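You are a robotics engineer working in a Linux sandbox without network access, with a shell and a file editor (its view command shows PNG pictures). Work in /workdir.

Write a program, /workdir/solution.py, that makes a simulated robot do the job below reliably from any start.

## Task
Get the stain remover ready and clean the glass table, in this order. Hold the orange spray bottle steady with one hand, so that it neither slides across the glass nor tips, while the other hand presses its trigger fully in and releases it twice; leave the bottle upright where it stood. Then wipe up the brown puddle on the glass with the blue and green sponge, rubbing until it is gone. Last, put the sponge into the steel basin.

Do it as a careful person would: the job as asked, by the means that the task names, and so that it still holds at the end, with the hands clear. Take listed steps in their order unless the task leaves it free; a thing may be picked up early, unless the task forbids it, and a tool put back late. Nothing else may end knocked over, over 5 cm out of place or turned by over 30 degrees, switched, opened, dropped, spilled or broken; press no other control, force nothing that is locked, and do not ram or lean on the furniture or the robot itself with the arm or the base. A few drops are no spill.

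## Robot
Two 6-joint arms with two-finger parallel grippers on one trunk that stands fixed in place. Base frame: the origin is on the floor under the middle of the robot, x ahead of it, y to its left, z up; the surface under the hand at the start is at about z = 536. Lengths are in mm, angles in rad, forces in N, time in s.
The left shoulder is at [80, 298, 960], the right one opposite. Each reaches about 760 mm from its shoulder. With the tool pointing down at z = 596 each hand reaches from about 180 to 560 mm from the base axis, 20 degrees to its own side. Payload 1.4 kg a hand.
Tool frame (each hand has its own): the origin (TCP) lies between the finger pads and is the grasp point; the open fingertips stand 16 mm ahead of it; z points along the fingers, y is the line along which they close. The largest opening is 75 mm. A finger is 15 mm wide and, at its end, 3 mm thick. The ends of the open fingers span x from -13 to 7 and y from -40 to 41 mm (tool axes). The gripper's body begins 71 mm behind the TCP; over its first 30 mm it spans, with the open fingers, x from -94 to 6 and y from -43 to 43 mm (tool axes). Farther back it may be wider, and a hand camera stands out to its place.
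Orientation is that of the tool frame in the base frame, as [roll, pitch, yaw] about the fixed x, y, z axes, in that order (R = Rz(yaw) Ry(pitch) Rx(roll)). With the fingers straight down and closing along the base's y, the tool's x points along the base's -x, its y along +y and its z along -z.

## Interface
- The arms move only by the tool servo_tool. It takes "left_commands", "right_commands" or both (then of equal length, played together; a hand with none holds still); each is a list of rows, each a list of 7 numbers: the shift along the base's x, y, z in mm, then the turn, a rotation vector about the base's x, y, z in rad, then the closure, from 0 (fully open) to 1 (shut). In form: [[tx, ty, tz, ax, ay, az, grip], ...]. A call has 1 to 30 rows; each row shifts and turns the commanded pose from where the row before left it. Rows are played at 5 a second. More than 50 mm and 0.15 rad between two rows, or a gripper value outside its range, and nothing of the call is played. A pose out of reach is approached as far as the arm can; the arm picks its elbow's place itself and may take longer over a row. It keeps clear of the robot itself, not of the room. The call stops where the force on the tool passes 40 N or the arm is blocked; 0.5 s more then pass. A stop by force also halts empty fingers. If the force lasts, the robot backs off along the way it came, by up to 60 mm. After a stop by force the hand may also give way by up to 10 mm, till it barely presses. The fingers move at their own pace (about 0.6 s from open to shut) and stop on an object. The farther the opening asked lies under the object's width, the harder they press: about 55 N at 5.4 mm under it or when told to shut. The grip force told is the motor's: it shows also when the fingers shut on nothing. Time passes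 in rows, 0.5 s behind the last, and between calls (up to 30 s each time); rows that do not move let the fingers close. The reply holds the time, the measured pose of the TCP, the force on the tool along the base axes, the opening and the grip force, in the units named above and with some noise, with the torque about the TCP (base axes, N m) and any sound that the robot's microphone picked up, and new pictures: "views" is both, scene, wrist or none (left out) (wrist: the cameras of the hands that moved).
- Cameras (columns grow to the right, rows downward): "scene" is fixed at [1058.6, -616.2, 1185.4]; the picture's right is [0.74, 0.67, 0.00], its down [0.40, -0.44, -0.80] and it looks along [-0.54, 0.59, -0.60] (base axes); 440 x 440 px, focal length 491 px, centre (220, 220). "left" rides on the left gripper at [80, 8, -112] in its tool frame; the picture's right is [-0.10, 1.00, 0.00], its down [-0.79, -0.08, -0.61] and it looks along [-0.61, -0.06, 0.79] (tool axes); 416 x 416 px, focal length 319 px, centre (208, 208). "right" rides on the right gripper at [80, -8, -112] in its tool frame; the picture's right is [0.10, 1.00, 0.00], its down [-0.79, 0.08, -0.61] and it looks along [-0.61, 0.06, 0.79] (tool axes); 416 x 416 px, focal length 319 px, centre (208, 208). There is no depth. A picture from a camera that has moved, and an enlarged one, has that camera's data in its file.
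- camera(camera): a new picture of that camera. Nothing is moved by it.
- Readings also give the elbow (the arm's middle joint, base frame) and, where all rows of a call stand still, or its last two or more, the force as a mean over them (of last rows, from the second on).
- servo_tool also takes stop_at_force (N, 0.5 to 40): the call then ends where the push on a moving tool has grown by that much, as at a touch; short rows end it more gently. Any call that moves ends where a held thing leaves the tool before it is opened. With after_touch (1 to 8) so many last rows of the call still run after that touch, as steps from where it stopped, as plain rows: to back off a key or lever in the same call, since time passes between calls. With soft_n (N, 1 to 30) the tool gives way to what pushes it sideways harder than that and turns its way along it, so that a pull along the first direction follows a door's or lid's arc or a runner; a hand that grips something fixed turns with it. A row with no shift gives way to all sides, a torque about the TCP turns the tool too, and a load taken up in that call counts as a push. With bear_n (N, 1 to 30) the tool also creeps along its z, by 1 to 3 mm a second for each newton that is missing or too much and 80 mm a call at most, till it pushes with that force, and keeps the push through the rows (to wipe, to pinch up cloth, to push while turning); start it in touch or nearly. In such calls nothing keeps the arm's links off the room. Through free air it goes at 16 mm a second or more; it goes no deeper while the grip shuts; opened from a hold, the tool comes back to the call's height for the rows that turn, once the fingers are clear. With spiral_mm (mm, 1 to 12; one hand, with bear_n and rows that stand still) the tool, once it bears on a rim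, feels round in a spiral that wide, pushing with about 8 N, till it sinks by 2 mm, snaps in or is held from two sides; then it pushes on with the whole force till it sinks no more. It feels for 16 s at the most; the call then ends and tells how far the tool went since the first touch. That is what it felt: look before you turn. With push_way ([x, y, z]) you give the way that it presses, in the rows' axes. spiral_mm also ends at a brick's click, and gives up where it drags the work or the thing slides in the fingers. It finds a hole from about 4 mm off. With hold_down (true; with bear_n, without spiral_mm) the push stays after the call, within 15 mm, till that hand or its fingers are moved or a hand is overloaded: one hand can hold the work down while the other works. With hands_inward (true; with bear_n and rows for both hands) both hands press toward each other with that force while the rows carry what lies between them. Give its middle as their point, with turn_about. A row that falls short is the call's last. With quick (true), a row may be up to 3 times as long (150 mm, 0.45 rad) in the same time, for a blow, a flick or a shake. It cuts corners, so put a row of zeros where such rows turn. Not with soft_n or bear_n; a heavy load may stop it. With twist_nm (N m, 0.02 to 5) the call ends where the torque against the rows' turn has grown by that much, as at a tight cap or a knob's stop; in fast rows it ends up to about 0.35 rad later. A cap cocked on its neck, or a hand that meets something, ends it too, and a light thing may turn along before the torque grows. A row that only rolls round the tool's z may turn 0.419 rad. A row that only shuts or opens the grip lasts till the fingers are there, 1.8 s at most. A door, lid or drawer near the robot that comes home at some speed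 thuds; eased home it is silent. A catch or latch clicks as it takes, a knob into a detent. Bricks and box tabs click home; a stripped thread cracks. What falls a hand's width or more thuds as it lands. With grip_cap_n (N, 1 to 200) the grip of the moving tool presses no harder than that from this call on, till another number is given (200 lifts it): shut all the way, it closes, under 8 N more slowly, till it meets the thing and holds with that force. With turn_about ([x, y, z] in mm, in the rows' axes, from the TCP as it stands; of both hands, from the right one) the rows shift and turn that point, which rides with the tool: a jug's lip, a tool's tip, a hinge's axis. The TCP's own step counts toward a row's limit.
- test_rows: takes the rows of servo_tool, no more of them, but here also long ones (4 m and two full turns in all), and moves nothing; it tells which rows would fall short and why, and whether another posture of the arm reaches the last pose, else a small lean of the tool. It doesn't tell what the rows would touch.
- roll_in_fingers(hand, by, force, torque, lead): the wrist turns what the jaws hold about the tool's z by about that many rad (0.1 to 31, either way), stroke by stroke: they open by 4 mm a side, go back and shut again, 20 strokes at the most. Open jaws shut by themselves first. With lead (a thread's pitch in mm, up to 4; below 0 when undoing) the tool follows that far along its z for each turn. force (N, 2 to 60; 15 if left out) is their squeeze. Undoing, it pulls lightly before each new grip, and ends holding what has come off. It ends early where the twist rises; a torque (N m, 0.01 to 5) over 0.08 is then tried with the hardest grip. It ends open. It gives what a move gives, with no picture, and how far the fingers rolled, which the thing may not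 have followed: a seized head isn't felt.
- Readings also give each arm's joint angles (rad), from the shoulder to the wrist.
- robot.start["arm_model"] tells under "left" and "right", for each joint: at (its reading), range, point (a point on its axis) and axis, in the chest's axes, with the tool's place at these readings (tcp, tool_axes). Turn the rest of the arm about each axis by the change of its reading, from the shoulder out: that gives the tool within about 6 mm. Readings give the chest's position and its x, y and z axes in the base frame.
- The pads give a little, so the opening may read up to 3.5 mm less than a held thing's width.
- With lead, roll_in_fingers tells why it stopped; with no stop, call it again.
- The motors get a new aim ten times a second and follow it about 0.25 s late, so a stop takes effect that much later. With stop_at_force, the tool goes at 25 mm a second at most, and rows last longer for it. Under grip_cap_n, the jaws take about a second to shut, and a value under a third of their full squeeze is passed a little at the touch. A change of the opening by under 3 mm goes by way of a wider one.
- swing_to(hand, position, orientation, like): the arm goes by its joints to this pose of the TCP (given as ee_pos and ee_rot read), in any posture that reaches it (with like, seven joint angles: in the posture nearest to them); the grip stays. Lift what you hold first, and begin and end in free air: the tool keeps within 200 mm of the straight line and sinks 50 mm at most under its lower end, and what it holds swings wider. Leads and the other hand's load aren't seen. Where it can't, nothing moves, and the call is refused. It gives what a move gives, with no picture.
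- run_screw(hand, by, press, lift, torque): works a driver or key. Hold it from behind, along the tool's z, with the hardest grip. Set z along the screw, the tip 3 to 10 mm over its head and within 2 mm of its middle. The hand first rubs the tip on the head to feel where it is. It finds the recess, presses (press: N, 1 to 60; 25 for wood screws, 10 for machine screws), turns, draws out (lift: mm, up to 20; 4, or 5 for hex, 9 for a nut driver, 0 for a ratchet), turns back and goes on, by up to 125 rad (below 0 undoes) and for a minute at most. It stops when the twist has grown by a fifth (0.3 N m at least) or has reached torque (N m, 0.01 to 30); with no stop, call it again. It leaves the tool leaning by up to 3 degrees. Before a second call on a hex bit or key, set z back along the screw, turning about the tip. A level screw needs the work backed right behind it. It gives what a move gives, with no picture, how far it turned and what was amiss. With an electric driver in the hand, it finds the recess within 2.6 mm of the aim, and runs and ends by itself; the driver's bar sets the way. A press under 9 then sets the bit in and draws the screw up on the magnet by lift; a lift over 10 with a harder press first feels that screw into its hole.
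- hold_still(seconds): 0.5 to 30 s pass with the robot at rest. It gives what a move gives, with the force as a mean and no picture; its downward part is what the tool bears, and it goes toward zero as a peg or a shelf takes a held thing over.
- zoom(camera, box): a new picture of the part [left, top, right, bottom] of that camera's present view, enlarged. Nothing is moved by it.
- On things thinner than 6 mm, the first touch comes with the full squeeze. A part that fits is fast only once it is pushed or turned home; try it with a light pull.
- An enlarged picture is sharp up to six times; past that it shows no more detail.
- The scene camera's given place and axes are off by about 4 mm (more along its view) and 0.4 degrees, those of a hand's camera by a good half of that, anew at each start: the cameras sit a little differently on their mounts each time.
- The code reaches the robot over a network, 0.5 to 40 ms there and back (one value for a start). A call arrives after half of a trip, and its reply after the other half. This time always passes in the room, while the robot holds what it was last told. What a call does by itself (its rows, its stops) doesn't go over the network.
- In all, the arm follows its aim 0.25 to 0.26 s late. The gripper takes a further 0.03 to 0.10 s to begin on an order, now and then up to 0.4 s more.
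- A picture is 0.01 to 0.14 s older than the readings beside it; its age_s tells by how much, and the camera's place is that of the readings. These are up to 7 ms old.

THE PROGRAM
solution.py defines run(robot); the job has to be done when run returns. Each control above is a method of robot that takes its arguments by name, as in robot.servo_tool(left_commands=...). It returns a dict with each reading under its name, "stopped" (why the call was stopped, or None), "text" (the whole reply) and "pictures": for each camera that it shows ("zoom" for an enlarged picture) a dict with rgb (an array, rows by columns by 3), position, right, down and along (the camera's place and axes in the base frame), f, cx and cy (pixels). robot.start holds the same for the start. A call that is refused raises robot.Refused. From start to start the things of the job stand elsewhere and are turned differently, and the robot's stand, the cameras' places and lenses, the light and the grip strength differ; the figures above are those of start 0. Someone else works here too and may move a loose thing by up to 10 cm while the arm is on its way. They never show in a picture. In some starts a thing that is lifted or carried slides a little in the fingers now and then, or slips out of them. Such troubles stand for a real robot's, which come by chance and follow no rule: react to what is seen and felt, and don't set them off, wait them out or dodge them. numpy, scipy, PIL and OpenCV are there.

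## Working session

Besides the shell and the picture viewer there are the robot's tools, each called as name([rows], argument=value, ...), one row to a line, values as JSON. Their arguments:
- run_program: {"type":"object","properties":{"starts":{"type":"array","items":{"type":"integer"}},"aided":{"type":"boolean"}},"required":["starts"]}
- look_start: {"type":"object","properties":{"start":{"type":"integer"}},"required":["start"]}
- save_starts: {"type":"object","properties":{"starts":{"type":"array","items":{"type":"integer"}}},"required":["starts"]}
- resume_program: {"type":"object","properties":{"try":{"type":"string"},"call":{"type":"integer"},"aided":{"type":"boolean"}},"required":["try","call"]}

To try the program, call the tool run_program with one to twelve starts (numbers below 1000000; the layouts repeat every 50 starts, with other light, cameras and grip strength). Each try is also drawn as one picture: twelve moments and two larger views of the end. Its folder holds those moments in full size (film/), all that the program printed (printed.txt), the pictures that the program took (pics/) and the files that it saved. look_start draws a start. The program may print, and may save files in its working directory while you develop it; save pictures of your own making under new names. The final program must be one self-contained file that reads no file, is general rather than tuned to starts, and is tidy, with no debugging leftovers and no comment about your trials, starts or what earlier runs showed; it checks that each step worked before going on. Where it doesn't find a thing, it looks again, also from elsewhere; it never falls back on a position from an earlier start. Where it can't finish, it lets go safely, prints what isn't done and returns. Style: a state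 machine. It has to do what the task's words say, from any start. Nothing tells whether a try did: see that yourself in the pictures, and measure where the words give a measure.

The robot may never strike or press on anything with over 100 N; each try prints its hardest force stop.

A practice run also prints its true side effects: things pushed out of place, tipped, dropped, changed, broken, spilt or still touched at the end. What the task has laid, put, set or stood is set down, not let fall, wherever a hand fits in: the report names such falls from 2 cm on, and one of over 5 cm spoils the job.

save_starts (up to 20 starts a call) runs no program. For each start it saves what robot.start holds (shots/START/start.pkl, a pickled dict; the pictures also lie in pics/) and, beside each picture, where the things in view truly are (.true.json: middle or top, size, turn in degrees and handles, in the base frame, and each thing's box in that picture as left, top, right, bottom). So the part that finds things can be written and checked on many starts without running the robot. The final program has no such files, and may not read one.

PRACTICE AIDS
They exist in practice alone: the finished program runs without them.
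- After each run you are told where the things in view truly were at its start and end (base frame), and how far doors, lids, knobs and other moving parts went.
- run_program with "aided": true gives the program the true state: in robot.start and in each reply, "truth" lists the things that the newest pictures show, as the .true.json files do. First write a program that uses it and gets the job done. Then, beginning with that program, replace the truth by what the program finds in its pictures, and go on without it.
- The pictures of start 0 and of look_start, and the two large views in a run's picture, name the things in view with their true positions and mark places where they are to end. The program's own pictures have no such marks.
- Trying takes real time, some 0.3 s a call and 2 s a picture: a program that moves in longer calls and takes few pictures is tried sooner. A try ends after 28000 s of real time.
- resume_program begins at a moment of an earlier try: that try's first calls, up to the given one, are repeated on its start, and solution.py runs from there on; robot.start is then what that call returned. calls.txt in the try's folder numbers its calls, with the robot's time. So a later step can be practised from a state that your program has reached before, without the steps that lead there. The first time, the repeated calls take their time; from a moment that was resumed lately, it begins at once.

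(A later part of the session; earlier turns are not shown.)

```bash
cd /workdir; cat src/62_sponge* src/65_scout*; cat dev/log.py
```

```text
# --------------------------------------------------------------------------- plans for the sponge

SPONGE_STANDOFF, LIFT, OVER_RIM = 45.0, 45.0, BASIN_HEIGHT + 35.0


@dataclass
class Squeeze(Grasp):
    """A grasp on the sponge, and its load once that has settled between the pads; one kind gives one load."""

    load: Load
    kind: tuple


def sponge_grasps(shape, leans=(0, -8, 8, -15, 15)):
    """Grasps from above across the sponge's width. For more reach they tilt, lean or lie off its middle."""
    tips = np.array(list(itertools.product((-5, 7), (-40, 40), [16])))
    for flip, tilt, back, lean in itertools.product((1, -1), range(-40, 21, 10), (-15, 0, 20), leans):
        upright = turn(np.radians(flip * tilt) * Y) @ tool_axes(-UP, -flip * X)
        axes = turn(np.radians(lean) * X) @ upright
        x, y, _ = axes @ (4, 0, -5) - flip * back * X
        z = shape.size[2] - 27 - (tips @ axes.T)[:, 2].min()
        yield Squeeze(pose(axes, (x, y, z)), -abs(tilt) / 12 - abs(lean) / 2 - abs(back) / 12,
                      Load(shape, pose(upright, (x, 0, z))), (tilt, back))


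def held_width(shape):
    """The opening at which the fingers hold the soft sponge without crushing it."""
    return 0.585 * shape.size[1]


def zigzag(low, high):
    """Strokes to and fro along y, lane by lane, that take the sponge over this rectangle."""
    inset = min(15.0, (high[0] - low[0]) / 2)
    lanes = np.linspace(low[0] + inset, high[0] - inset, int((high[0] - low[0] - 2 * inset) / 30) + 2)
    stroke = np.linspace(low[1] - 15, high[1] + 15, int((high[1] - low[1] + 30) / 12) + 2)
    return np.array([(x, y, 0) for x in lanes for y in (*stroke, *stroke[::-1])])


def kept_clear(shifts, balls, obstacles, margin):
    """The shifts of these balls, each drawn toward the freest one till it keeps the margin; None if none does."""
    contacts = (obstacles[None] - balls[:, None] * (1, 1, 1, -1)).reshape(-1, 4)
    contacts = contacts[np.linalg.norm(contacts[:, :3], axis=1) - contacts[:, 3] < 180]

    def room(points):
        return (cdist(points, contacts[:, :3]) - contacts[:, 3]).min(1, initial=np.inf)

    anchor = shifts[room(shifts).argmax()]
    steps = anchor + np.linspace(0, 1, 51)[:, None, None] * (shifts - anchor)
    free = np.logical_and.accumulate([room(step) > margin for step in steps]).sum(0)
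    return steps[free - 1, np.arange(len(shifts))] if free.all() else None


def plan_wipe(hand, load, points, obstacles, margin):
    """Tool poses that rub the sponge over these points, which of the points they cover, and a score; or None."""
    plans = []
    for yaw in np.radians(range(0, 360, 15)):
        frame = standing(*points.mean(0)[:2], yaw)
        tool = frame @ load.grasp
        q, room = hand.arm.solve(tool)
        if room < 0.1:
            continue
        local = apply(np.linalg.inv(frame), points)
        balls = hand.arm.balls(q, held_width(load.shape), load.balls - [0, 0, 0, 10])
        shifts = kept_clear(zigzag(local.min(0), local.max(0)) @ frame[:3, :3].T, balls, obstacles, margin)
        if shifts is None:
            continue
        tools = [shifted(tool, shift) for shift in shifts]
        if all(hand.arm.solve(raised(tool, height))[1] > 0.03 for tool in tools[::3] for height in (-15, LIFT)):
            offsets = np.abs(local[:, None] - shifts @ frame[:3, :3])[..., :2]
            covered = (offsets < load.shape.size[:2] / 2 - 10).all(2).any(1)
            plans.append((tools, covered, 100 * covered.mean() - abs(q[5])))
    return max(plans, key=last, default=None)


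def plan_stowing(hand, load, basin, obstacles):
    """The tool pose that lays the load into the basin, and a score; or None.

    For more reach the load may touch down on one end, or else be let go just over the floor.
    """
    inward = hand.arm.inward(basin.place)
    facing = np.arctan2(inward[1], inward[0]) - heading(load.grasp)
    ways = []
    for yaw, tip in itertools.product((0, -0.2, 0.2), np.radians(range(-35, 21, 5))):
        axes = turn(tip * np.cross(inward, UP)) @ turn((facing + yaw) * UP)
        lowest = (np.vstack(load.shape.solids) @ axes.T)[:, 2].min()
        for offset, height in itertools.product(range(-12, 61, 12), (0, 10, 20)):
            place = pose(axes, offset * inward + (BASIN_FLOOR - lowest + height) * UP)
            if gaps(placed(place, load.shape.balls), BASIN.balls).min() > 0:
                ways.append(Grasp(place @ load.grasp, -abs(offset) / 25 - 5 * abs(tip) - height / 2))
    options = [(basin.place @ way.tool, score + 0.2 * min(gaps(balls, basin.balls).min(), 30))
               for way, balls, score in reachable(hand, ways, basin.place, 0, OPEN, obstacles)]
    return max((option for option in options if hand.arm.solve(raised(option[0], OVER_RIM))[1] > 0.03),
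               key=last, default=None)


def plan_pick(hands, sponge, obstacles, plan_use):
    """The hand and grasp that best serve a use, which `plan_use(hand, load)` plans and scores; or None."""
    options = []
    for hand in hands:
        grasps = reachable(hand, sponge_grasps(sponge.shape), sponge.place, SPONGE_STANDOFF, OPEN, obstacles)
        kinds = {}
        for grasp, _, score in grasps:
            kinds.setdefault(grasp.kind, (grasp, score))
        for grasp, score in kinds.values():
            use = plan_use(hand, grasp.load)
            if use:
                options.append((hand, grasp, score + last(use)))
    return max(options, key=last, default=None)


def plan_handover(giver, taker, takings, ground, keep_off, obstacles):
    """Places of the sponge, best first, at which the giver can set it down and the taker has one of its takings.

    They lie within the hull of the `ground` points and, if that can be done, away from the `keep_off` points.
    """
    walls = ConvexHull(ground[:, :2]).equations
    spots = level_grid(TABLE_Z, 25.0).reshape(-1, 3)
    spots = spots[(spots[:, :2] @ walls[:, :2].T + walls[:, 2]).max(1) < 0]
    spots = spots[np.max([np.linalg.norm((spots - hand.arm.root)[:, :2], axis=1) for hand in (giver, taker)], 0) < 600]
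    options = []
    for spot, yaw in itertools.product(spots, np.radians(range(0, 360, 20))):
        place = standing(*spot[:2], yaw)
        giving = reachable(giver, [Grasp(giver.load.grasp, 0)], place, LIFT, OPEN, obstacles)
        if giving and gaps(placed(place, giver.load.shape.balls), obstacles).min() > 30:
            taking = reachable(taker, takings, place, SPONGE_STANDOFF, OPEN, obstacles)
            if taking:
                apart = np.linalg.norm(keep_off - spot, axis=1).min()
                options.append((place, last(giving[0]) + last(taking[0]) + min(apart, 70) / 8))
    return [place for place, _ in sorted(options, key=last, reverse=True)]


# --------------------------------------------------------------------------- keeping track of the things

class Scout:
    """Finds the things with the scene camera or, where that fails, with a hand's, and keeps their places."""

    UNKNOWN = np.array([[450.0, 0.0, TABLE_Z + 235 - 5000, 5000.0]])
    LOOKOUTS = 5

    def __init__(self, rig):
        self.rig = rig
        self.bottle = self.basin = self.sponge = None

    def things(self, but=None):
        return [thing for thing in (self.bottle, self.basin, self.sponge) if thing and thing is not but]

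    def obstacles(self, but=None):
        """Balls over the things; till bottle and basin are found, one that covers all that may stand there."""
        return np.vstack([thing.balls for thing in self.things(but)]) if self.bottle and self.basin else self.UNKNOWN

    def park(self, hand):
        hand.forget_error()
        spot = pointing_down((330, 330 * hand.arm.side, 900))
        if distance(hand.tool, spot) > 30:
            hand.travel(spot, self.obstacles())

    def without(self, things, view):
        for thing in filter(None, things):
            view.hide(thing.place, thing.shape.solids, 6 / max(view.depth(thing.middle), 100))
        return view

    def lookouts(self, points):
        """Hands and tool poses above the things, with scores for how many of the points their cameras show."""
        points = points[::len(points) // 80 + 1]
        screens = [thing.balls for thing in self.things()]
        for hand, x, y, yaw, tilt in itertools.product(self.rig.hands, range(240, 561, 80), range(-400, 401, 80),
                                                       (-0.7, 0, 0.7), (-0.3, 0, 0.3)):
            azimuth = np.arctan2(y - hand.arm.root[1], x - hand.arm.root[0])
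            tool = pointing_down((x, y, TABLE_Z + 300), azimuth + yaw) @ pose(turn(tilt * Y))
            q, room = hand.arm.solve(tool)
            if room > 0.1 and not any(distance(tool, old) < 100 for old in hand.tried[-2:]):
                balls = np.vstack([hand.arm.balls(q), self.rig.other(hand).balls()])
                hand.camera.place = hand.eye_at(tool)
                score = hand.camera.would_show(points, np.vstack([balls, *screens])).mean()
                if self.bottle:
                    score *= 1 + hand.camera.would_show(self.bottle.balls[:, :3], balls).mean() ** 4
                yield hand, tool, score - 0.03 * (abs(yaw) + abs(tilt))

    def look_over(self, points):
        """A hand's view of these points. Where the bottle shows in it, that tells how the camera truly lies."""
        lookouts = sorted(self.lookouts(points), key=last, reverse=True)
        hand = lookouts[0][0]
        hand.tried.append(hand.travel_to_first([tool for owner, tool, _ in lookouts if owner is hand], self.obstacles()))
        view = hand.look()
        if self.bottle:
            with contextlib.suppress(Setback):
                hand.correct(hand.recognise(BOTTLE, self.bottle.place, view), self.bottle.place)
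                view.place = hand.eye_at(hand.tool)
        self.park(hand)
        return view

    def search(self, name, sight, screens):
        """What `sight` finds in the scene view, or else in hand views of the parts that were not seen yet."""
        area = level_grid(TABLE_Z + 20, 40.0).reshape(-1, 3)
        area = area[(area[:, 0] > 300) & (np.linalg.norm(area[:, :2], axis=1) < 780) & (np.abs(area[:, 1]) < 480)]
        unseen = area
        for attempt in range(1 + self.LOOKOUTS):
            view = self.without(screens, self.look_over(unseen) if attempt else self.rig.look())
            thing = sight(view)
            if thing:
                return thing
            unseen = unseen[~view.shows(unseen)]
            unseen = unseen if len(unseen) > 2 else area
        raise Setback(f"the {name} is not to be seen")

    def sight(self, shapes, view, screens):
        """The thing of one of these shapes that the view shows, or None."""
        for spot in likely_spots(shapes[0], view):
            close = view
            if view.fixed:
                close = self.without(screens, self.rig.look(spot + shapes[0].middle, 70 + shapes[0].size.max() / 2))
            thing, score = max((fit_on_table(shape, close, spot) for shape in shapes), key=last)
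            if score > 0.68:
                return thing
        return None

    def sight_bottle(self, view):
        return self.sight([BOTTLE], view, [])

    def sight_sponge(self, view):
        return self.sight(SPONGES, view, [self.bottle])

    def sight_basin(self, view):
        basin, score = find_rim(view)
        if view.fixed:
            basin, score = find_rim(self.without([self.bottle], self.rig.look(basin.middle, 190)))
        return basin if score > 0.42 else None

    def find_bottle(self):
        self.bottle = self.search("bottle", self.sight_bottle, [])

    def find_basin(self):
        self.basin = self.search("basin", self.sight_basin, [self.bottle])

    def find_sponge(self):
        self.sponge = self.search("sponge", self.sight_sponge, [self.bottle])

    def glance(self):
        """Follows bottle and basin, as far as the scene camera sees them, in case someone has moved them."""
        view = self.rig.look()
        self.bottle = self.sight_bottle(view) or self.bottle
        self.basin = self.sight_basin(self.without([self.bottle], view)) or self.basin

    def find_puddle(self):
        """The table's cells around the puddle, and its points."""
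        stains = Stains()
        stains.add(self.without(self.things(), self.rig.look()))
        patch, whole = stains.puddle()
        if patch is not None:
            closer = Stains()
            closer.add(self.without(self.things(), self.rig.look(Stains.GRID[patch].mean(0), 170)))
            stains = closer if closer.puddle()[1] else stains
        for _ in range(self.LOOKOUTS):
            patch, whole = stains.puddle()
            if whole:
                break
            near = np.linalg.norm(Stains.GRID - self.bottle.place[:3, 3], axis=2) < 330
            wanted = ~stains.seen & (near if patch is None else stains.widened(patch, 90))
            stains.add(self.without(self.things(), self.look_over(Stains.GRID[wanted if wanted.any() else near])))
        patch, whole = stains.puddle()
        if patch is None:
            raise Setback("the puddle is not to be seen")
        region = stains.widened(patch, 14)
        return region, stains.remains(region)

    def find_remains(self, region):
        """The points of the region that are still brown."""
        stains = Stains()
        stains.add(self.without(self.things(), self.rig.look(Stains.GRID[region].mean(0), 170)))
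        covered = np.any([cdist(Stains.GRID[region], thing.balls[:, :3]).min(1) < 45 for thing in self.things()], 0)
        for _ in range(2):
            unseen = ~stains.seen[region] & ~covered
            if unseen.mean() > 0.01:
                stains.add(self.without(self.things(), self.look_over(Stains.GRID[region][unseen])))
        return stains.remains(region)

    def sponge_is_in_basin(self):
        return (shows_sponge_in(self.basin, self.rig.look(self.basin.middle, 190)) or
                shows_sponge_in(self.basin, self.look_over(apply(self.basin.place, ring(30, 50, 50)))))




# ---- DEV LOGGING
import time as _t
np.set_printoptions(suppress=True,precision=1,linewidth=220)
_T={};_N=[0]
def _truth():
    T=_T;o={}
    if 'small spray bottle' in T:
        b=T['small spray bottle'];B=standing(*b['centre'][:2],np.radians(b['yaw']+180));o['bottle']=shifted(B,-8.3*B[:3,0])
    if 'sponge' in T:
        k=np.array(T['sponge']['corners']);e=max((k[1]-k[0],k[2]-k[1]),key=lambda e:np.linalg.norm(e[:2]));o['sponge']=raised(standing(*T['sponge']['centre'][:2],np.arctan2(e[1],e[0])),T['sponge']['centre'][2]-552)
    if 'steel basin' in T: o['basin']=standing(*T['steel basin']['centre'][:2],0)
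    return o
_call=Rig.call
def call(self,control,**a):
    _N[0]+=1
    r=_call(self,control,**a)
    for t in r.get('truth') or []: _T[t['name']]=t
    if r.get('stopped'): print('   ! call',_N[0],r['stopped'][:150])
    if r.get('sound'): print('   ! sound',_N[0],r['sound'])
    return r
Rig.call=call
def _wrap(name):
    f=getattr(Job,name)
    def g(self,*a,**k):
        print(f"[{_N[0]}] t={self.rig.reading['time']:.0f} {name}",flush=True)
        try: return f(self,*a,**k)
        finally:
            T=_truth();row=''
            for n in('bottle','basin','sponge'):
                th=getattr(self.scout,n)
                if th and n in T and name in('survey','release','hand_over','stow','verify','hold'): row+=f" {n} {th.place[:2,3]} err{(th.place-T[n])[:2,3]} {np.degrees((heading(th.place)-heading(T[n])+th.shape.period/2)%th.shape.period-th.shape.period/2):.0f}d"
            b=_T.get('small spray bottle')
            if b and name in('survey','hold','reach_trigger','pump','release','wipe','verify'): row+=f" B{b['centre']} {b['yaw']} {b['tilt']}"
            if name=='hold' and self.holder: row+=f" holder {self.holder.name} {self.holder.opening} {self.holder.squeeze}"
            if name in('find_puddle','inspect') and self.stains is not None: row+=f" stains {len(self.stains)*4} {self.stains.mean(0) if len(self.stains) else ''}"
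            if name in('pick','wipe') and self.carrier: row+=f" {self.carrier.name} {self.carrier.opening} {self.carrier.squeeze} shift{self.carrier.shift} twist{np.degrees(Rotation.from_matrix(self.carrier.twist).as_rotvec())}"
            if row: print('  ',row)
    setattr(Job,name,g)
for n in 'survey hold reach_trigger pump release find_puddle pick wipe hand_over inspect stow verify'.split(): _wrap(n)
import pickle as _pk
_fit=fit_shape;_F=[];_R=[]
def fit_shape(*a,**k):
    r=_fit(*a,**k)
    if a[0].girths: _F.append((r,a[0],a[1]))
    return r
_rec=Hand.recognise
def recognise(self,shape,guess,view=None,roughly=True):
    _F.clear()
    try: return _rec(self,shape,guess,view,roughly)
    finally:
        if _F:
            (p,f),sh,v=max(_F,key=lambda r:r[0][1]);T=_truth().get('bottle' if shape is BOTTLE else 'sponge')
            print(f"     [{_N[0]}] see {self.name} {shape.tint} {[round(r[0][1],2) for r in _F]} c{cover(sh,v,p):.2f} d{apply(p,sh.middle)-apply(guess,sh.middle)} r{np.degrees(turn_between(guess,p))} rel{(np.linalg.inv(p)@self.tool)[:3,3]} sh{self.shift} tw{np.degrees(Rotation.from_matrix(self.twist).as_rotvec())}")
            _pk.dump(dict(colour=v.colour.astype(np.uint8),seen=v.seen>0,place=v.place,focal=v.focal,centre=v.centre,guess=guess,fit=p,score=f,tint=shape.tint,roughly=roughly,tool=self.tool,reported=self.reported,q=self.q,truth=T,hand=self.name),open(f'see_{_N[0]:03d}.pkl','wb'))
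Hand.recognise=recognise
_fot=fit_on_table
def fit_on_table(shape,view,spot):
    r=_fot(shape,view,spot);print(f"     [{_N[0]}] fit {shape.tint} {shape.size[2]:.0f} {'scene' if view.fixed else 'hand'} {r[0].place[:2,3]} {r[1]:.2f}");return r
_fr=find_rim
def find_rim(view):
    r=_fr(view);print(f"     [{_N[0]}] rim {r[0].place[:2,3]} {r[1]:.2f}");return r
_wt=Job.work_trigger
def work_trigger(self,w):
    _wt(self,w)
    if self.rig.robot.start.get('truth'): self.rig.call('camera',camera='scene')
    print('     trigger',self.presser.opening,self.presser.squeeze,round(self.pinch.released,1),round(self.pinch.pressed,1),_T.get('small spray bottle trigger',{}).get('now'),_T.get('small spray bottle',{}).get('centre'))
Job.work_trigger=work_trigger
_lo=Scout.look_over
def look_over(self,p):
    print('     lookout for',len(p),'points');return _lo(self,p)
Scout.look_over=look_over
_sj=Hand.set_jaws
def set_jaws(self,o,force=None):
    tr=getattr(self,'_rel',None)
    _sj(self,o,force)
Hand.set_jaws=set_jaws
_sd=Job.set_down
def set_down(self,hand,tool):
    g=hand.load.grasp;P=tool@np.linalg.inv(g)
    if self.rig.robot.start.get('truth'):
        self.rig.call('camera',camera=hand.name);print('     held sponge: believed',apply(hand.tool@np.linalg.inv(g),(0,0,16)),'true',_T['sponge']['centre'])
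    print('     set down at',apply(P,(0,0,16)),'tip',round(np.degrees(np.arccos(min(1,P[2,2])))),'gap',round(gaps(hand.arm.balls(hand.arm.solve(tool)[0]),self.scout.basin.balls).min()))
    _sd(self,hand,tool)
Job.set_down=set_down
_pw=Job.plan_wipe
def _plan_wipe(self,hand,load,points):
    r=_pw(self,hand,load,points)
    if hand.load and r: print('     wipe plan',len(points),'covered',round(r[1].mean(),3),'rows',len(r[0]))
    return r
Job.plan_wipe=_plan_wipe
```

```bash
cd /workdir; cat src/70_job*
```

```text
# --------------------------------------------------------------------------- the job

class State(enum.Enum):
    SURVEY = "finding the things"
    HOLD = "taking hold of the bottle"
    PINCH = "reaching for the trigger"
    PUMP = "working the trigger"
    RELEASE = "letting go of the bottle"
    FIND_PUDDLE = "finding the puddle"
    PICK = "picking up the sponge"
    WIPE = "wiping"
    HAND_OVER = "setting the sponge down for the other hand"
    INSPECT = "looking for remains"
    STOW = "putting the sponge into the basin"
    VERIFY = "checking the result"
    DONE = "done"


class Job:
    """Each state checks its own work and names the next. After a setback the hands let go and survey anew."""

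    PRESSES, MOST_WIPES, MOST_VISITS = 2, 5, 12

    def __init__(self, robot):
        self.rig = Rig(robot)
        self.scout = Scout(self.rig)
        self.retreats = {}
        self.holder = self.presser = self.pinch = self.pinch_tool = self.stood = None
        self.carrier = self.picked_at = self.region = self.stains = None
        self.presses = self.wipes = 0
        self.stowed = False

    def run(self):
        steps = {State.SURVEY: self.survey, State.HOLD: self.hold, State.PINCH: self.reach_trigger,
                 State.PUMP: self.pump, State.RELEASE: self.release, State.FIND_PUDDLE: self.find_puddle,
                 State.PICK: self.pick, State.WIPE: self.wipe, State.HAND_OVER: self.hand_over,
                 State.INSPECT: self.inspect, State.STOW: self.stow, State.VERIFY: self.verify}
        state, visits = State.SURVEY, collections.Counter()
        while state is not State.DONE and visits[state] < self.MOST_VISITS:
            visits[state] += 1
            try:
                state = steps[state]()
            except Setback as setback:
                print(f"Setback while {state.value}: {setback}")
                self.let_go()
                state = State.SURVEY
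        self.let_go()
        self.report()

    def report(self):
        bottle = self.scout.bottle
        aims = {"the trigger is not pressed twice": self.presses == self.PRESSES,
                "the bottle has not stayed in its place": self.stood is None or distance(bottle.place, self.stood) < 25,
                "the puddle is not gone": self.stains is not None and not len(self.stains),
                "the sponge is not in the basin": self.stowed}
        missed = [text for text, met in aims.items() if not met]
        print("Not done: " + "; ".join(missed) + "." if missed else "The job is done.")

    # ---- moves that several states share

    def come_near(self, hand, thing, grasp):
        """Brings the hand to where it sees the whole thing, and corrects the hand by that.

        Tells whether the thing is still in place; if it is not, its new place is noted.
        """
        tool, obstacles = thing.place @ grasp.tool, self.scout.obstacles()
        centre = raised(thing.place, thing.shape.size[2] / 2)[:3, 3]
        viewpoints = [Grasp(hand.facing(backed(tool, standoff), centre, share), 4 * share - abs(standoff - 130) / 25)
                      for standoff in (170, 130, 100, 75, 50) for share in (1, 0.7, 0.35, 0)]
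        hand.forget_error()
        hand.travel_to_first([way.tool for way, _, _ in reachable(
            hand, viewpoints, pose(), 0, OPEN, np.vstack([obstacles, self.rig.other(hand).balls()]), 0.015)], obstacles)
        seen = hand.recognise(thing.shape, thing.place)
        hand.correct(seen, thing.place)
        if np.linalg.norm(hand.shift) < 30 and angle(seen, thing.place) < 0.2:
            return True
        hand.forget_error()
        thing.place = hand.level_on(seen)
        return False

    def home_in(self, hand, thing, grasp, standoffs):
        """Steers the open hand onto the grasp by its camera, and gives the place at which it sees the thing."""
        tool = thing.place @ grasp.tool
        hand.tried.append(tool)
        hand.travel(backed(tool, standoffs[0] + 15), self.scout.obstacles())
        self.retreats[hand] = -55 * tool[:3, 2]
        seen = hand.recognise(thing.shape, thing.place)
        if distance(seen @ grasp.tool, tool) > 35:
            raise Setback("the thing has been moved")
        for standoff in (*standoffs, 0, 0, 0):
            hand.glide(backed(seen @ grasp.tool, standoff), 8, tolerance=1.0)
            seen = hand.recognise(thing.shape, seen, roughly=False)
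            miss = distance(hand.tool, seen @ grasp.tool)
            if miss < 1.2:
                break
        if miss > 3.5:
            raise Setback(f"the {hand.name} hand stays {miss:.0f} mm off its grasp")
        return seen

    def set_down(self, hand, tool):
        """Lowers the sponge till it bears at this tool pose, opens the hand and lifts that clear."""
        shape, grasp = hand.load.shape, hand.load.grasp
        hand.glide(raised(tool, 10))
        hand.glide(raised(tool, -4), 4, touching=True)
        self.scout.sponge, hand.load = Thing(shape, tool @ np.linalg.inv(grasp)), None
        hand.set_jaws(OPEN)
        hand.withdraw(self.retreats.pop(hand))
        self.scout.park(hand)

    def let_go(self):
        """Sets down what is held, and takes the hands away, the one that came last first."""
        for hand in [*reversed(self.retreats), *self.rig.hands]:
            with contextlib.suppress(Setback):
                if hand.load and hand.holds():
                    hand.withdraw(20 * UP)
                    hand.travel(raised(self.picked_at, LIFT), self.scout.obstacles())
                    self.set_down(hand, self.picked_at)
            with contextlib.suppress(Setback):
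                if hand.load and hand.holds():
                    hand.glide(raised(hand.tool, self.picked_at[2, 3] - hand.tool[2, 3]), 4, touching=True)
            with contextlib.suppress(Setback):
                hand.load = None
                if hand in self.retreats:
                    retreat = self.retreats.pop(hand)
                    hand.set_jaws(OPEN)
                    hand.withdraw(retreat)
                self.scout.park(hand)

    def check_grip(self, hand):
        if not hand.holds():
            raise Setback(f"the sponge is not in the {hand.name} hand")

    # ---- states

    def survey(self):
        for hand in self.rig.hands:
            self.scout.park(hand)
        self.scout.find_bottle()
        self.scout.find_basin()
        self.scout.find_sponge()
        if self.presses < self.PRESSES:
            return State.HOLD
        return State.FIND_PUDDLE if self.region is None else State.INSPECT if len(self.stains) else State.PICK

    def hold(self):
        bottle, obstacles = self.scout.bottle, self.scout.obstacles()
        for holder, hold, presser, pinch in plan_pumping(self.rig, bottle.place, self.scout.obstacles(but=bottle)):
            self.scout.park(presser)
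            holding = holder.arm.balls(holder.arm.solve(bottle.place @ hold.tool)[0], HEAD_WIDTH)
            if presser.route(backed(bottle.place @ pinch.tool, PINCH_STANDOFF + 10), np.vstack([obstacles, holding])):
                break
        else:
            raise Setback("the hands do not both reach the bottle")
        if not self.come_near(holder, bottle, hold):
            return State.HOLD
        seen = self.home_in(holder, bottle, hold, (40,))
        holder.rest()
        holder.set_jaws(0, force=25)
        self.holder, self.presser, self.pinch = holder, presser, pinch
        self.check_hold()
        place = levelled(seen, holder.tool[:3, 3])
        if distance(place, bottle.place) > 15:
            bottle.place = place
        self.stood = bottle.place
        return State.PINCH

    def check_hold(self):
        if abs(self.holder.opening - HEAD_WIDTH) > 4 or self.holder.squeeze < 10:
            raise Setback("the bottle is not held by its head")

    def reach_trigger(self):
        self.come_near(self.presser, self.scout.bottle, self.pinch)
        self.pinch_tool = self.home_in(self.presser, self.scout.bottle, self.pinch, (40, 22)) @ self.pinch.tool
        self.presser.set_jaws(self.pinch.released + 6)
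        return State.PUMP

    def work_trigger(self, widths):
        """Takes the fingers through these widths so that the one behind the neck stays in its place."""
        hand, pinch = self.presser, self.pinch
        across = self.pinch_tool[:3, :3] @ pinch.tool[:3, :3].T @ pinch.across
        shifts = np.clip(pinch.released - np.array(widths), 0, pinch.released - pinch.pressed + 6) / 2
        hand.follow([hand.joints_for(shifted(self.pinch_tool, -shift * across)) for shift in shifts],
                    [closure_for(width) for width in widths], touching=True, grip_cap_n=45)

    def pump(self):
        hand, pinch = self.presser, self.pinch
        widths = np.linspace(pinch.released + 2, pinch.pressed - 10, 6)
        self.check_hold()
        self.work_trigger([*widths, 30])
        fully_in = hand.squeeze > 25 and -6.5 < hand.opening - pinch.pressed < 0.5
        self.presses += fully_in
        self.work_trigger([*widths[-2::-1], pinch.released + 6, pinch.released + 6])
        if not fully_in:
            raise Setback("the trigger did not go fully in")
        if hand.opening < pinch.released + 2:
            raise Setback("the trigger is not released")
        return State.PUMP if self.presses < self.PRESSES else State.RELEASE

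    def release(self):
        self.let_go()
        self.scout.find_bottle()
        return State.FIND_PUDDLE

    def find_puddle(self):
        self.region, self.stains = self.scout.find_puddle()
        return State.PICK

    def plan_wipe(self, hand, load, points):
        margin = max(15 - 3 * self.wipes, 7)
        return plan_wipe(hand, load, points, self.scout.obstacles(but=self.scout.sponge), margin)

    def plan_stowing(self, hand, load):
        return plan_stowing(hand, load, self.scout.basin, self.scout.obstacles(but=self.scout.sponge))

    def pick(self):
        sponge, obstacles = self.scout.sponge, self.scout.obstacles(but=self.scout.sponge)
        if len(self.stains) and self.wipes < self.MOST_WIPES:
            then, use = State.WIPE, functools.partial(self.plan_wipe, points=self.stains[::4])
        else:
            then, use = State.STOW, self.plan_stowing
        plan = plan_pick(self.rig.hands, sponge, obstacles, use)
        if not plan:
            then, plan = State.HAND_OVER, plan_pick(self.rig.hands, sponge, obstacles, lambda hand, load: [0])
        if not plan:
            raise Setback("no hand reaches the sponge")
        hand, grasp, _ = plan
        self.scout.park(self.rig.other(hand))
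        if not self.come_near(hand, sponge, grasp):
            return State.PICK
        seen = self.home_in(hand, sponge, grasp, (35,))
        hand.rest()
        hand.level_on(seen)
        self.carrier, self.picked_at, self.retreats[hand] = hand, hand.tool, 70 * UP
        hand.set_jaws(held_width(sponge.shape), force=200)
        hand.load, self.scout.sponge = grasp.load, None
        hand.withdraw(LIFT * UP)
        self.check_grip(hand)
        return then

    def wipe(self):
        hand, points = self.carrier, self.stains
        self.scout.glance()
        depth = min(7 + 3 * self.wipes, 14)
        for _ in range(3):
            plan = self.plan_wipe(hand, hand.load, points) if len(points) else None
            if not plan or not plan[1].any():
                break
            tools, covered, _ = plan
            hand.travel(raised(tools[0], LIFT), self.scout.obstacles())
            hand.glide(raised(tools[0], 8))
            hand.glide(raised(tools[0], -depth), 4, touching=True)
            hand.follow([hand.joints_for(raised(tool, -depth)) for tool in tools], touching=True)
            hand.glide(raised(tools[-1], LIFT))
            self.check_grip(hand)
            points = points[~covered]
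        self.wipes += 1
        return State.HAND_OVER

    def hand_over(self):
        giver, scout = self.carrier, self.scout
        taker, obstacles = self.rig.other(giver), scout.obstacles()
        takings = list(sponge_grasps(giver.load.shape, leans=[0]))
        takings = [grasp for grasp in takings if self.plan_stowing(taker, grasp.load)] or takings
        wet = Stains.GRID[self.region]
        ground = np.vstack([wet, apply(scout.basin.place, ring(0, 60, 60)), scout.bottle.place[:3, 3],
                            self.picked_at[:3, 3]])
        places = plan_handover(giver, taker, takings, ground, wet, obstacles)
        above = giver.travel_to_first([raised(place @ giver.load.grasp, LIFT) for place in places], obstacles)
        self.check_grip(giver)
        self.set_down(giver, raised(above, -LIFT))
        scout.find_sponge()
        return State.INSPECT

    def inspect(self):
        self.stains = self.scout.find_remains(self.region)
        return State.PICK

    def stow(self):
        hand, scout = self.carrier, self.scout
        basin = scout.basin
        plan = self.plan_stowing(hand, hand.load)
        if not plan:
            raise Setback(f"the {hand.name} hand does not reach into the basin")
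        hand.travel(raised(plan[0], OVER_RIM), scout.obstacles())
        self.check_grip(hand)
        scout.glance()
        if distance(scout.basin.place, basin.place) > 15:
            return State.STOW
        self.retreats[hand] = OVER_RIM * UP
        self.set_down(hand, plan[0])
        return State.VERIFY

    def verify(self):
        self.scout.glance()
        self.stowed = self.scout.sponge_is_in_basin()
        if not self.stowed:
            raise Setback("the sponge does not show in the basin")
        return State.DONE


def run(robot):
    Job(robot).run()
```

```bash
cd /workdir; cat src/30_vision* src/40_finding*
```

```text
# --------------------------------------------------------------------------- pictures

class Camera:
    """A pinhole camera; its place has the picture's right, its down and the line of sight as axes."""

    def __init__(self, picture):
        axes = np.array([picture["right"], picture["down"], picture["along"]], float).T
        self.place = pose(axes, picture["position"])
        self.focal = picture["f"]
        self.centre = np.array([picture["cx"], picture["cy"]], float)
        self.size = np.array(np.shape(picture["rgb"])[1::-1])

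    @property
    def origin(self):
        return self.place[:3, 3]

    @property
    def axes(self):
        return self.place[:3, :3].T

    def depth(self, points):
        return (np.asarray(points, float) - self.origin) @ self.axes[2]

    def project(self, points):
        local = (np.asarray(points, float) - self.origin) @ self.axes.T
        return self.centre + self.focal * local[..., :2] / np.maximum(local[..., 2:], 1.0)

    def ray(self, pixel):
        return np.append((pixel - self.centre) / self.focal, 1.0) @ self.axes

    def on_level(self, point, height):
        """Where the line of sight through this point meets the height."""
        ray = point - self.origin
        return self.origin + ray * (height - self.origin[2]) / ray[2]

    def would_show(self, points, balls):
        pixels = self.project(points)
        return ((pixels > 12) & (pixels < self.size - 12)).all(1) & unblocked(self.origin, points, balls)


class View(Camera):
    """One picture with its camera, fixed or on a hand; `seen` is zero where something known hides the room."""

    def __init__(self, picture, fixed=False):
        super().__init__(picture)
        self.fixed = fixed
        self.colour = cv2.GaussianBlur(np.asarray(picture["rgb"], np.float32), (0, 0), 0.8)
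        self.seen = np.ones(self.colour.shape[:2], np.float32)
        red, green, blue = cv2.split(self.colour)
        self.tints = {
            "orange": ramp(excess(red, green), 0.10, 0.22),
            "blue-green": ramp(excess(np.maximum(green, blue), red), 0.09, 0.20),
            "dark": 4 * ramp(-np.log(red + green + blue + 30), -7.0, -3.4),
        }

    def shows(self, points):
        return (self.sample(self.seen, self.project(points)) > 0.99) & (self.depth(points) > 20)

    def sample(self, image, pixels):
        """The image at these pixels (any array of pairs); zero outside it."""
        flat = (np.asarray(pixels).reshape(-1, 2) - 0.5).astype(np.float32)
        count, width = len(flat), 1024
        grid = np.resize(flat, (count // width + 1, width, 2))
        values = cv2.remap(image, grid, None, cv2.INTER_LINEAR).reshape(-1, *image.shape[2:])
        return values[:count].reshape(np.shape(pixels)[:-1] + image.shape[2:])

    def hull(self, points):
        pixels = self.project(points)
        index = cv2.convexHull(pixels.astype(np.float32), returnPoints=False)[:, 0]
        return index, pixels[index]

    def paint(self, canvas, points, value):
        """Fills the points' hull on a canvas of the picture's size, or one with an even border round that."""
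        border = (len(canvas) - len(self.seen)) / 2
        corners = np.clip(self.hull(points)[1] + border - 0.5, -20000, 20000)
        cv2.fillConvexPoly(canvas, np.round(corners * 16).astype(np.int32), value, cv2.LINE_8, 4)

    def hide(self, place, solids, margin):
        """Marks what these convex solids cover, and a margin (rad) around it, as not seen."""
        hidden = np.zeros(self.seen.shape, np.uint8)
        for corners in solids:
            if self.depth(apply(place, corners)).min() > 5:
                self.paint(hidden, apply(place, corners), 1)
        self.seen[grown(hidden, margin * self.focal) > 0] = 0

    def hide_balls(self, balls):
        for *centre, radius in balls:
            depth = self.depth(centre)
            if depth > radius + 5:
                pixel = np.round(self.project(centre)).astype(int)
                cv2.circle(self.seen, tuple(map(int, pixel)), int(self.focal * (radius + 4) / depth), 0, -1)


def grown(mask, radius):
    return cv2.dilate(mask, disc(radius))


def disc(radius):
    return cv2.getStructuringElement(cv2.MORPH_ELLIPSE, (2 * int(radius) + 1,) * 2)


def excess(first, second):
    return (first - second) / (first + second + 12)


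def ramp(values, low, high):
    return np.clip((values - low) / (high - low), 0, 1).astype(np.float32)


def hand_solids(opening):
    """Convex pieces of the fingers and the palm, in the tool frame."""
    levels = [(16, -5, 0, 3), (-20, -35, 2, 8), (-40, -55, 3, 17), (-58, -94, 4, 27), (-72, -94, 4, 27)]
    solids = [np.array([(x, s * (opening / 2 + y), z) for z, far, inner, outer in pair
                        for x in (far, 7) for y in (inner, outer)], float)
              for pair in itertools.pairwise(levels) for s in (-1, 1)]
    return solids + [np.array(list(itertools.product((-94, 7), (-66, 66), (-64, -92))), float)]


# --------------------------------------------------------------------------- shapes and their fit

def ring(z, a, b, power=2.0, count=32):
    steps = np.linspace(0, 2 * np.pi, count, endpoint=False)
    cos, sin = np.cos(steps), np.sin(steps)
    return np.column_stack([a * np.sign(cos) * np.abs(cos) ** (2 / power),
                            b * np.sign(sin) * np.abs(sin) ** (2 / power), np.full(count, float(z))])


def tube(radius, low, high):
    return np.vstack([ring(low, radius, radius, count=24), ring(high, radius, radius, count=24)])


def slab(profile, half_width):
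    return np.array([(x, y, z) for x, z in profile for y in (-half_width, half_width)], float)


def rounded_slab(profile, half_width, radius):
    profile = np.array(profile, float)
    edges = np.roll(profile, -1, 0) - profile
    after = np.column_stack([-edges[:, 1], edges[:, 0]]) / np.linalg.norm(edges, axis=1)[:, None]
    after *= np.sign((profile.mean(0) - profile[0]) @ after[0])
    before = np.roll(after, 1, 0)
    inward = (after + before) / (1 + (after * before).sum(1))[:, None]
    return np.vstack([slab(profile + a * radius * inward, half_width - b * radius)
                      for a, b in ((0, 1), (0.3, 0.3), (1, 0))])


@dataclass
class Shape:
    """A thing as convex parts (tinted or not, corners), standing on its origin.

    `girths` are (half width surely inside, half width surely outside, height) and `period` is the turn after
    which it looks the same. The first `lower` parts lie behind the untinted ones when it is seen from above.
    """

    parts: list
    tint: str
    middle: tuple
    balls: np.ndarray = None
    girths: tuple = ()
    period: float = 2 * np.pi
    lower: int = 0

    @property
    def solids(self):
        return [corners for _, corners in self.parts]

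    @property
    def size(self):
        return np.ptp(np.vstack(self.solids), axis=0)


def bottle_shape():
    """The spray bottle, with its nozzle toward +x."""
    body = np.vstack([ring(0, 39, 24.4, 2.6), ring(3.5, 40.8, 25.9, 2.6), ring(74, 40.8, 25.9, 2.6),
                      ring(83.5, 39.5, 23, 2.7), ring(126.5, 17.5, 16.6, 2.3), ring(136.3, 13.5, 13.5)])
    orange = [body, tube(13.5, 135, 163), tube(16.4, 161.7, 179.5), tube(11.2, 179, 195),
              slab([(44, 206), (57.5, 206), (57.5, 220.6), (44, 220.6)], 7.4),
              slab([(30, 202), (39.4, 202), (46.6, 174.5), (39.7, 174.5)], 6.1),
              slab([(38.5, 155), (43.6, 155), (46.6, 174.5), (39.7, 174.5)], 6.1)]
    crown = [(-19.7, 188.7), (-32, 213.1), (-23.7, 220.1)]
    head = [rounded_slab(crown + [(43.5, 223.7), (43.5, 202.4), (14.2, 192.8)], 12, 2.6),
            rounded_slab([(-19.7, 188.7), (-33.8, 178.4), (-40.1, 183.6)] + crown[1:], 12, 2.6)]
    balls = [(x, 0, z, 29) for x in (-15, 15) for z in (18, 45, 72)]
    balls += [(0, 0, 102, 29), (0, 0, 135, 17), (0, 0, 168, 18), (42, 0, 165, 11), (38, 0, 190, 12),
              (-30, 0, 192, 16), (-18, 0, 208, 18), (5, 0, 208, 19), (28, 0, 211, 18), (48, 0, 213, 13)]
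    return Shape([(True, part) for part in orange] + [(False, part) for part in head],
                 "orange", (0, 0, 150), np.array(balls, float),
                 girths=((18, 55, 10), (18, 55, 50), (16, 52, 80), (12, 45, 100), (8, 36, 120), (6, 30, 145)), lower=3)


def block(length, width, height):
    """The sponge, lying on a face of this length and width."""
    corner = np.linspace(0, np.pi / 2, 5)
    solid = np.array([(a * (length / 2 - 7 + radius * np.cos(t)), b * (width / 2 - 7 + radius * np.sin(t)), z)
                      for z, radius in ((0, 6), (2, 7), (height - 2, 7), (height, 6))
                      for a in (-1, 1) for b in (-1, 1) for t in corner])
    balls = list(itertools.product(*(np.linspace(15 - size / 2, size / 2 - 15, round(size / 30)) + shift
                                     for size, shift in ((length, 0), (width, 0), (height, height / 2))), [19]))
    return Shape([(True, solid)], "blue-green", (0, 0, height / 2), np.array(balls, float),
                 girths=tuple((width / 3, 66, z) for z in (0, height / 2, height)), period=np.pi)


def fingers_shape(opening):
    """The ends of both fingers, in the tool frame."""
    levels = [(14.9, -3.1, 6, 0, 2.1), (13, -6.9, 7, 0, 2.3), (-8, -25.1, 7, 0.6, 5.8), (-28, -42, 7, 2, 12.1)]
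    return Shape([(True, np.array([(x, s * (opening / 2 + y), z) for z, far, near, inner, outer in pair
                                   for x in (far, near) for y in (inner, outer)], float))
                  for pair in itertools.pairwise(levels) for s in (-1, 1)], "dark", (0, 0, 0))


BOTTLE = bottle_shape()
SPONGES = [block(94, 63.5, 32), block(94, 34, 62)]
BASIN_RADIUS, BASIN_HEIGHT, BASIN_FLOOR = 120.0, 77.0, 3.0
BASIN = Shape([(False, np.vstack([ring(0, 88, 88), ring(BASIN_HEIGHT, 125, 125)]))], "dark", (0, 0, BASIN_HEIGHT),
              np.array([(*point, 9) for z, radius in ((BASIN_HEIGHT - 6, 116), (48, 106), (22, 94))
                        for point in ring(z, radius, radius, count=36)]))


@dataclass
class Thing:
    shape: Shape
    place: np.ndarray

    @property
    def middle(self):
        return apply(self.place, self.shape.middle)

    @property
    def balls(self):
        return placed(self.place, self.shape.balls)


def silhouette(view, place, parts):
    mask = np.zeros(view.seen.shape, np.uint8)
    for _, corners in parts:
        view.paint(mask, apply(place, corners), 1)
    return mask.astype(np.float32)


def tinted_area(shape, view, place, border=0):
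    """Where the shape's tint shows, with nearer parts painted over farther ones."""
    mask = np.zeros(np.add(view.seen.shape, 2 * border), np.uint8)
    for tint, corners in sorted(shape.parts, key=lambda part: -view.depth(apply(place, part[1].mean(0)))):
        view.paint(mask, apply(place, corners), int(tint))
    return mask.astype(np.float32)


def cover(shape, view, place):
    """How well the tinted parts and the tint close to them cover each other, from 0 to 1."""
    mask = tinted_area(shape, view, place)
    grow = 2 * int(15 * view.focal / max(view.depth(place[:3, 3]), 50)) + 1
    near = cv2.dilate(mask, np.ones((grow, grow), np.uint8)) * view.seen
    tint = view.tints[shape.tint]
    whole = np.maximum(tint, mask) * near + 0.3 * mask * (1 - view.seen)
    return float((tint * mask * near).sum() / whole.sum().clip(1))


def outline(shape, view, place, spacing=4.0):
    """Points of the shape (own frame) on its visible outline, their normals in the picture, and their kind.

    The kind is 1 where the tint lies inside, -1 where it lies outside and 0 for an edge without it.
    """
    points, normals, tinted = [], [], []
    for tint, corners in shape.parts:
        index, pixels = view.hull(apply(place, corners))
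        edges = np.roll(pixels, -1, 0) - pixels
        lengths = np.linalg.norm(edges, axis=1) + 1e-9
        marks = np.concatenate([[0], np.cumsum(lengths)])
        along = np.arange(spacing / 2, marks[-1], max(spacing, marks[-1] / 400))
        k = np.searchsorted(marks, along, "right") - 1
        share = ((along - marks[k]) / lengths[k])[:, None]
        points.append(corners[index[k]] * (1 - share) + corners[np.roll(index, -1)[k]] * share)
        normals.append(np.column_stack([edges[k, 1], -edges[k, 0]]) / lengths[k, None])
        tinted.append(np.full(len(k), tint))
    points, normals, tinted = np.vstack(points), np.vstack(normals), np.concatenate(tinted)
    probes = view.project(apply(place, points))[:, None] + np.array([-4, 2.5, 5])[:, None] * normals[:, None]

    def beside(parts):
        return view.sample(silhouette(view, place, parts), probes[:, 1:])

    keep, kinds = beside(shape.parts).max(1) < 0.3, tinted.astype(int)
    lower, upper = shape.parts[:shape.lower], shape.parts[shape.lower:]
    if lower and apply(np.linalg.inv(place), view.origin)[2] > points[:, 2].max():
        over = ~tinted & (beside(lower).min(1) > 0.7) & (beside(upper).max(1) < 0.3)
        keep, kinds[over] = keep | over, -1
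    keep &= view.sample(view.seen, probes).min(1) > 0.99
    return points[keep], normals[keep], kinds[keep]


def find_edges(view, tint, pixels, normals, kinds, reach):
    """How far along each normal the picture's edge lies, and how sure that is."""
    steps = np.arange(-reach - 2, reach + 2.1, 0.5)
    line = pixels[:, None] + steps[None, :, None] * normals[:, None]
    tone, colour = view.sample(view.tints[tint], line), view.sample(view.colour, line)
    seen = view.sample(view.seen, line) > 0.99
    contrast = np.linalg.norm(colour[:, 2:-6] - colour[:, 6:-2], axis=2) / 60
    drop = np.clip(kinds[:, None] * (tone[:, :-8] - tone[:, 8:]), 0, 1) * np.sqrt(contrast)
    strength = np.where(kinds[:, None] != 0, drop, contrast) * (seen[:, :-8] & seen[:, 8:])
    strength *= np.exp(-0.5 * (steps[4:-4] / reach) ** 2)
    best = strength.max(1)
    return steps[4:-4][strength.argmax(1)], np.clip(2 * best, 0, 1) * (best > 0.08)


def fit_shape(shape, view, guess, spread, reaches=(20, 14, 10, 7, 5, 4, 3, 3)):
    """Moves the guess till the shape's outline lies on the picture's edges.

    `spread` tells how far the guess may be off: three shifts (mm) and three turns (rad).
    Gives the place and a score up to 1 for how well outline and tint were found there.
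    """
    pivot = apply(guess, shape.middle)
    state = np.zeros(6)

    def moved(change):
        rotation = turn(change[3:])
        return pose(rotation, pivot + change[:3] - rotation @ pivot) @ guess

    found = 0.0
    for reach in reaches:
        place = moved(state * spread)
        points, normals, kinds = outline(shape, view, place)
        tinted = kinds != 0
        if tinted.sum() < 15:
            return guess, 0.0
        pixels = view.project(apply(place, points))
        offsets, weights = find_edges(view, shape.tint, pixels, normals, kinds, reach)
        found = float(np.mean(((np.abs(offsets) < 2) & (weights > 0))[tinted]))
        weights = weights * np.where(tinted, 1.0, 0.7 * (reach <= 10))
        targets, scale = pixels + offsets[:, None] * normals, max(1.0, reach / 4)

        def misfit(trial):
            error = ((view.project(apply(moved(trial * spread), points)) - targets) * normals).sum(1) / scale
            return np.concatenate([0.5 * weights * error / (1 + error ** 2) ** 0.4, trial])

        state = least_squares(misfit, state, max_nfev=8).x
    place = moved(state * spread)
    return place, (found + cover(shape, view, place)) / 2 if shape.girths else found


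def slide_onto(shape, view, guess, reach):
    """The guess swung about the camera, by up to `reach` pixels, onto the shape's tint."""
    border = 2 * int(reach / 2)
    mask = tinted_area(shape, view, guess, border)
    pattern = mask - 0.6 * cv2.dilate(mask, np.ones((25, 25), np.uint8)) * (1 - mask)
    image = (view.tints[shape.tint] - 0.25) * view.seen
    halved = (cv2.resize(a, None, fx=0.5, fy=0.5, interpolation=cv2.INTER_AREA) for a in (pattern, image))
    offset = border - 2 * np.array(cv2.minMaxLoc(cv2.matchTemplate(*halved, cv2.TM_CCORR))[3])
    pixel = np.clip(view.project(apply(guess, shape.middle)), 0, view.size)
    return swung(guess, view.origin, view.ray(pixel), view.ray(pixel + offset))


# --------------------------------------------------------------------------- finding things

AREA = np.array([[150.0, -560.0], [900.0, 600.0]])


def level_grid(height, step):
    """Points over the work area, as rows along y and columns along x."""
    xs, ys = np.meshgrid(*(np.arange(low, high, step) for low, high in AREA.T))
    return np.dstack([xs, ys, np.full(xs.shape, height)])


def peaks(scores, points, count, apart):
    """The best points that lie at least so far apart, with their scores."""
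    scores, points = scores.ravel().copy(), points.reshape(-1, 3)
    for _ in range(count):
        best = scores.argmax()
        yield points[best], float(scores[best])
        scores[np.linalg.norm(points - points[best], axis=1) < apart] = -np.inf


def likely_spots(shape, view):
    """Places on the table where a patch of the shape's tint and size stands out."""
    grid = level_grid(TABLE_Z, 8.0)
    sideways = np.cross(grid - view.origin, UP)
    sideways /= np.linalg.norm(sideways, axis=2, keepdims=True) + 1e-9

    def tint(marks):
        points = np.stack([grid + side * sideways + height * UP for side, height in marks])
        return view.sample(view.tints[shape.tint] * view.seen, view.project(points)).mean(0)

    inside = [(side * near, height) for near, _, height in shape.girths for side in (-1, 0, 1)]
    outside = [(side * far, height) for _, far, height in shape.girths for side in (-1, 1)]
    return [spot for spot, score in peaks(tint(inside) - tint(outside), grid, 3, 70) if score > 0.25]


def fit_on_table(shape, view, spot):
    """The shape as it best stands near the spot, and how well it fits there."""
    def stood(place, yaw):
        return standing(*view.on_level(apply(place, shape.middle), TABLE_Z + shape.middle[2])[:2], yaw)

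    reach = 35 * view.focal / view.depth(spot)
    guesses = sorted((stood(slide_onto(shape, view, standing(*spot[:2], yaw), reach), yaw)
                      for yaw in np.arange(0, shape.period, np.pi / 8)), key=lambda guess: -cover(shape, view, guess))
    spread = np.array([12, 12, 4, 0.005, 0.005, 0.3] if view.fixed else [12, 12, 11, 0.07, 0.07, 0.3])
    fits = [fit_shape(shape, view, guess, spread, (14, 10, 7, 5, 4, 3)) for guess in guesses[:len(guesses) // 3 + 1]]
    place, score = max(fits, key=last)
    return Thing(shape, stood(place, heading(place)) if view.fixed else levelled(place, view.origin)), score


def find_rim(view):
    """The basin, and how well the part of its rim that is in view shows."""
    step = 2.0
    grid = level_grid(TABLE_Z + BASIN_HEIGHT, step)
    image = np.log(view.sample(view.colour.mean(2), view.project(grid)) + 12)
    seen = cv2.erode(view.shows(grid).astype(np.float32), disc(2))
    slope = (cv2.Sobel(image, cv2.CV_32F, 1, 0) + 1j * cv2.Sobel(image, cv2.CV_32F, 0, 1)) / 8
    edges = seen * slope ** 2 / (np.abs(slope) ** 2 + 0.012 ** 2)
    span = np.arange(-BASIN_RADIUS - 12, BASIN_RADIUS + 12.1, step)
    offsets = span[None, :] + 1j * span[:, None]
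    band = np.exp(-0.5 * ((np.abs(offsets) - BASIN_RADIUS) / 2.5) ** 2)
    radial = band * np.exp(2j * np.angle(offsets))

    def along_rim(values, weights):
        return cv2.filter2D(values.astype(np.float32), -1, (weights / band.sum()).astype(np.float32),
                            borderType=cv2.BORDER_CONSTANT)

    scores = along_rim(edges.real, radial.real) + along_rim(edges.imag, radial.imag)
    middle, score = next(peaks(scores / np.maximum(along_rim(seen, band), 0.5), grid, 1, 0))
    return Thing(BASIN, standing(*middle[:2], 0)), score


def shows_sponge_in(basin, view):
    """Whether a good part of the sponge shows within the basin's rim."""
    inside = np.zeros(view.seen.shape, np.uint8)
    view.paint(inside, apply(basin.place, ring(BASIN_HEIGHT, BASIN_RADIUS - 10, BASIN_RADIUS - 10)), 1)
    pixel = view.depth(basin.place[:3, 3]) / view.focal
    return ((view.tints["blue-green"] > 0.8) * view.seen * inside).sum() * pixel ** 2 > 1200


class Stains:
    """A map of the table's level, put together from several views: what has been seen, and how brown it is."""

    CELL, FAINT, STRONG = 2.0, 0.2, 0.36
    GRID = level_grid(TABLE_Z, CELL)

    def __init__(self):
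        self.seen = np.zeros(self.GRID.shape[:2], bool)
        self.tone = np.zeros(self.seen.shape)

    def add(self, view):
        rays = self.GRID - view.origin
        seen = self.widened(view.shows(self.GRID) & (-rays[..., 2] > 0.4 * np.linalg.norm(rays, axis=2)), -2)
        red, _, blue = cv2.split(view.sample(view.colour, view.project(self.GRID)))
        tone = cv2.GaussianBlur(np.log((red + 8) / (blue + 8)), (0, 0), 0.7)
        glass = seen & (np.abs(tone) < 0.25)
        if glass.any():
            fresh = seen & ~self.widened(self.seen, -6)
            self.tone[fresh] = np.maximum(self.tone, tone - np.median(tone[glass]))[fresh]
            self.seen |= seen

    def widened(self, cells, by):
        change = cv2.dilate if by > 0 else cv2.erode
        return change(cells.astype(np.uint8), disc(abs(by) / self.CELL)) > 0

    def patches(self, cells, least_area):
        count, labels, stats, _ = cv2.connectedComponentsWithStats(cells.astype(np.uint8))
        return [labels == k for k in range(1, count) if stats[k, cv2.CC_STAT_AREA] * self.CELL ** 2 >= least_area]

    def puddle(self):
        """The thickest compact brown patch with clean glass around it (or None), and whether it is a whole puddle."""
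        def thickness(patch):
            return cv2.distanceTransform(patch.astype(np.uint8), cv2.DIST_L2, 3).max() * self.CELL

        def stands_alone(patch):
            around = self.tone[self.widened(patch, 24) & ~self.widened(patch, 8) & self.seen]
            return np.ptp(self.GRID[patch], axis=0).max() < 180 and (around > 0.15).sum() < 0.15 * around.size

        def is_whole(patch):
            return thickness(patch) > 25 and self.seen[self.widened(patch, 4) & ~patch].mean() > 0.85

        filled = self.widened(self.widened(self.tone > self.STRONG, 4), -4)
        patch = max(filter(stands_alone, self.patches(filled, 200)), key=thickness, default=None)
        return patch, patch is not None and is_whole(patch)

    def remains(self, region):
        """The points of the clearly brown patches that lie mostly in the region."""
        patches = [patch for patch in self.patches((self.tone > self.FAINT) & self.widened(region, 70), 8)
                   if region[patch].mean() > 0.6 and self.tone[patch].max() > self.STRONG]
        return self.GRID[np.any([np.zeros_like(region), *patches], axis=0)]
```

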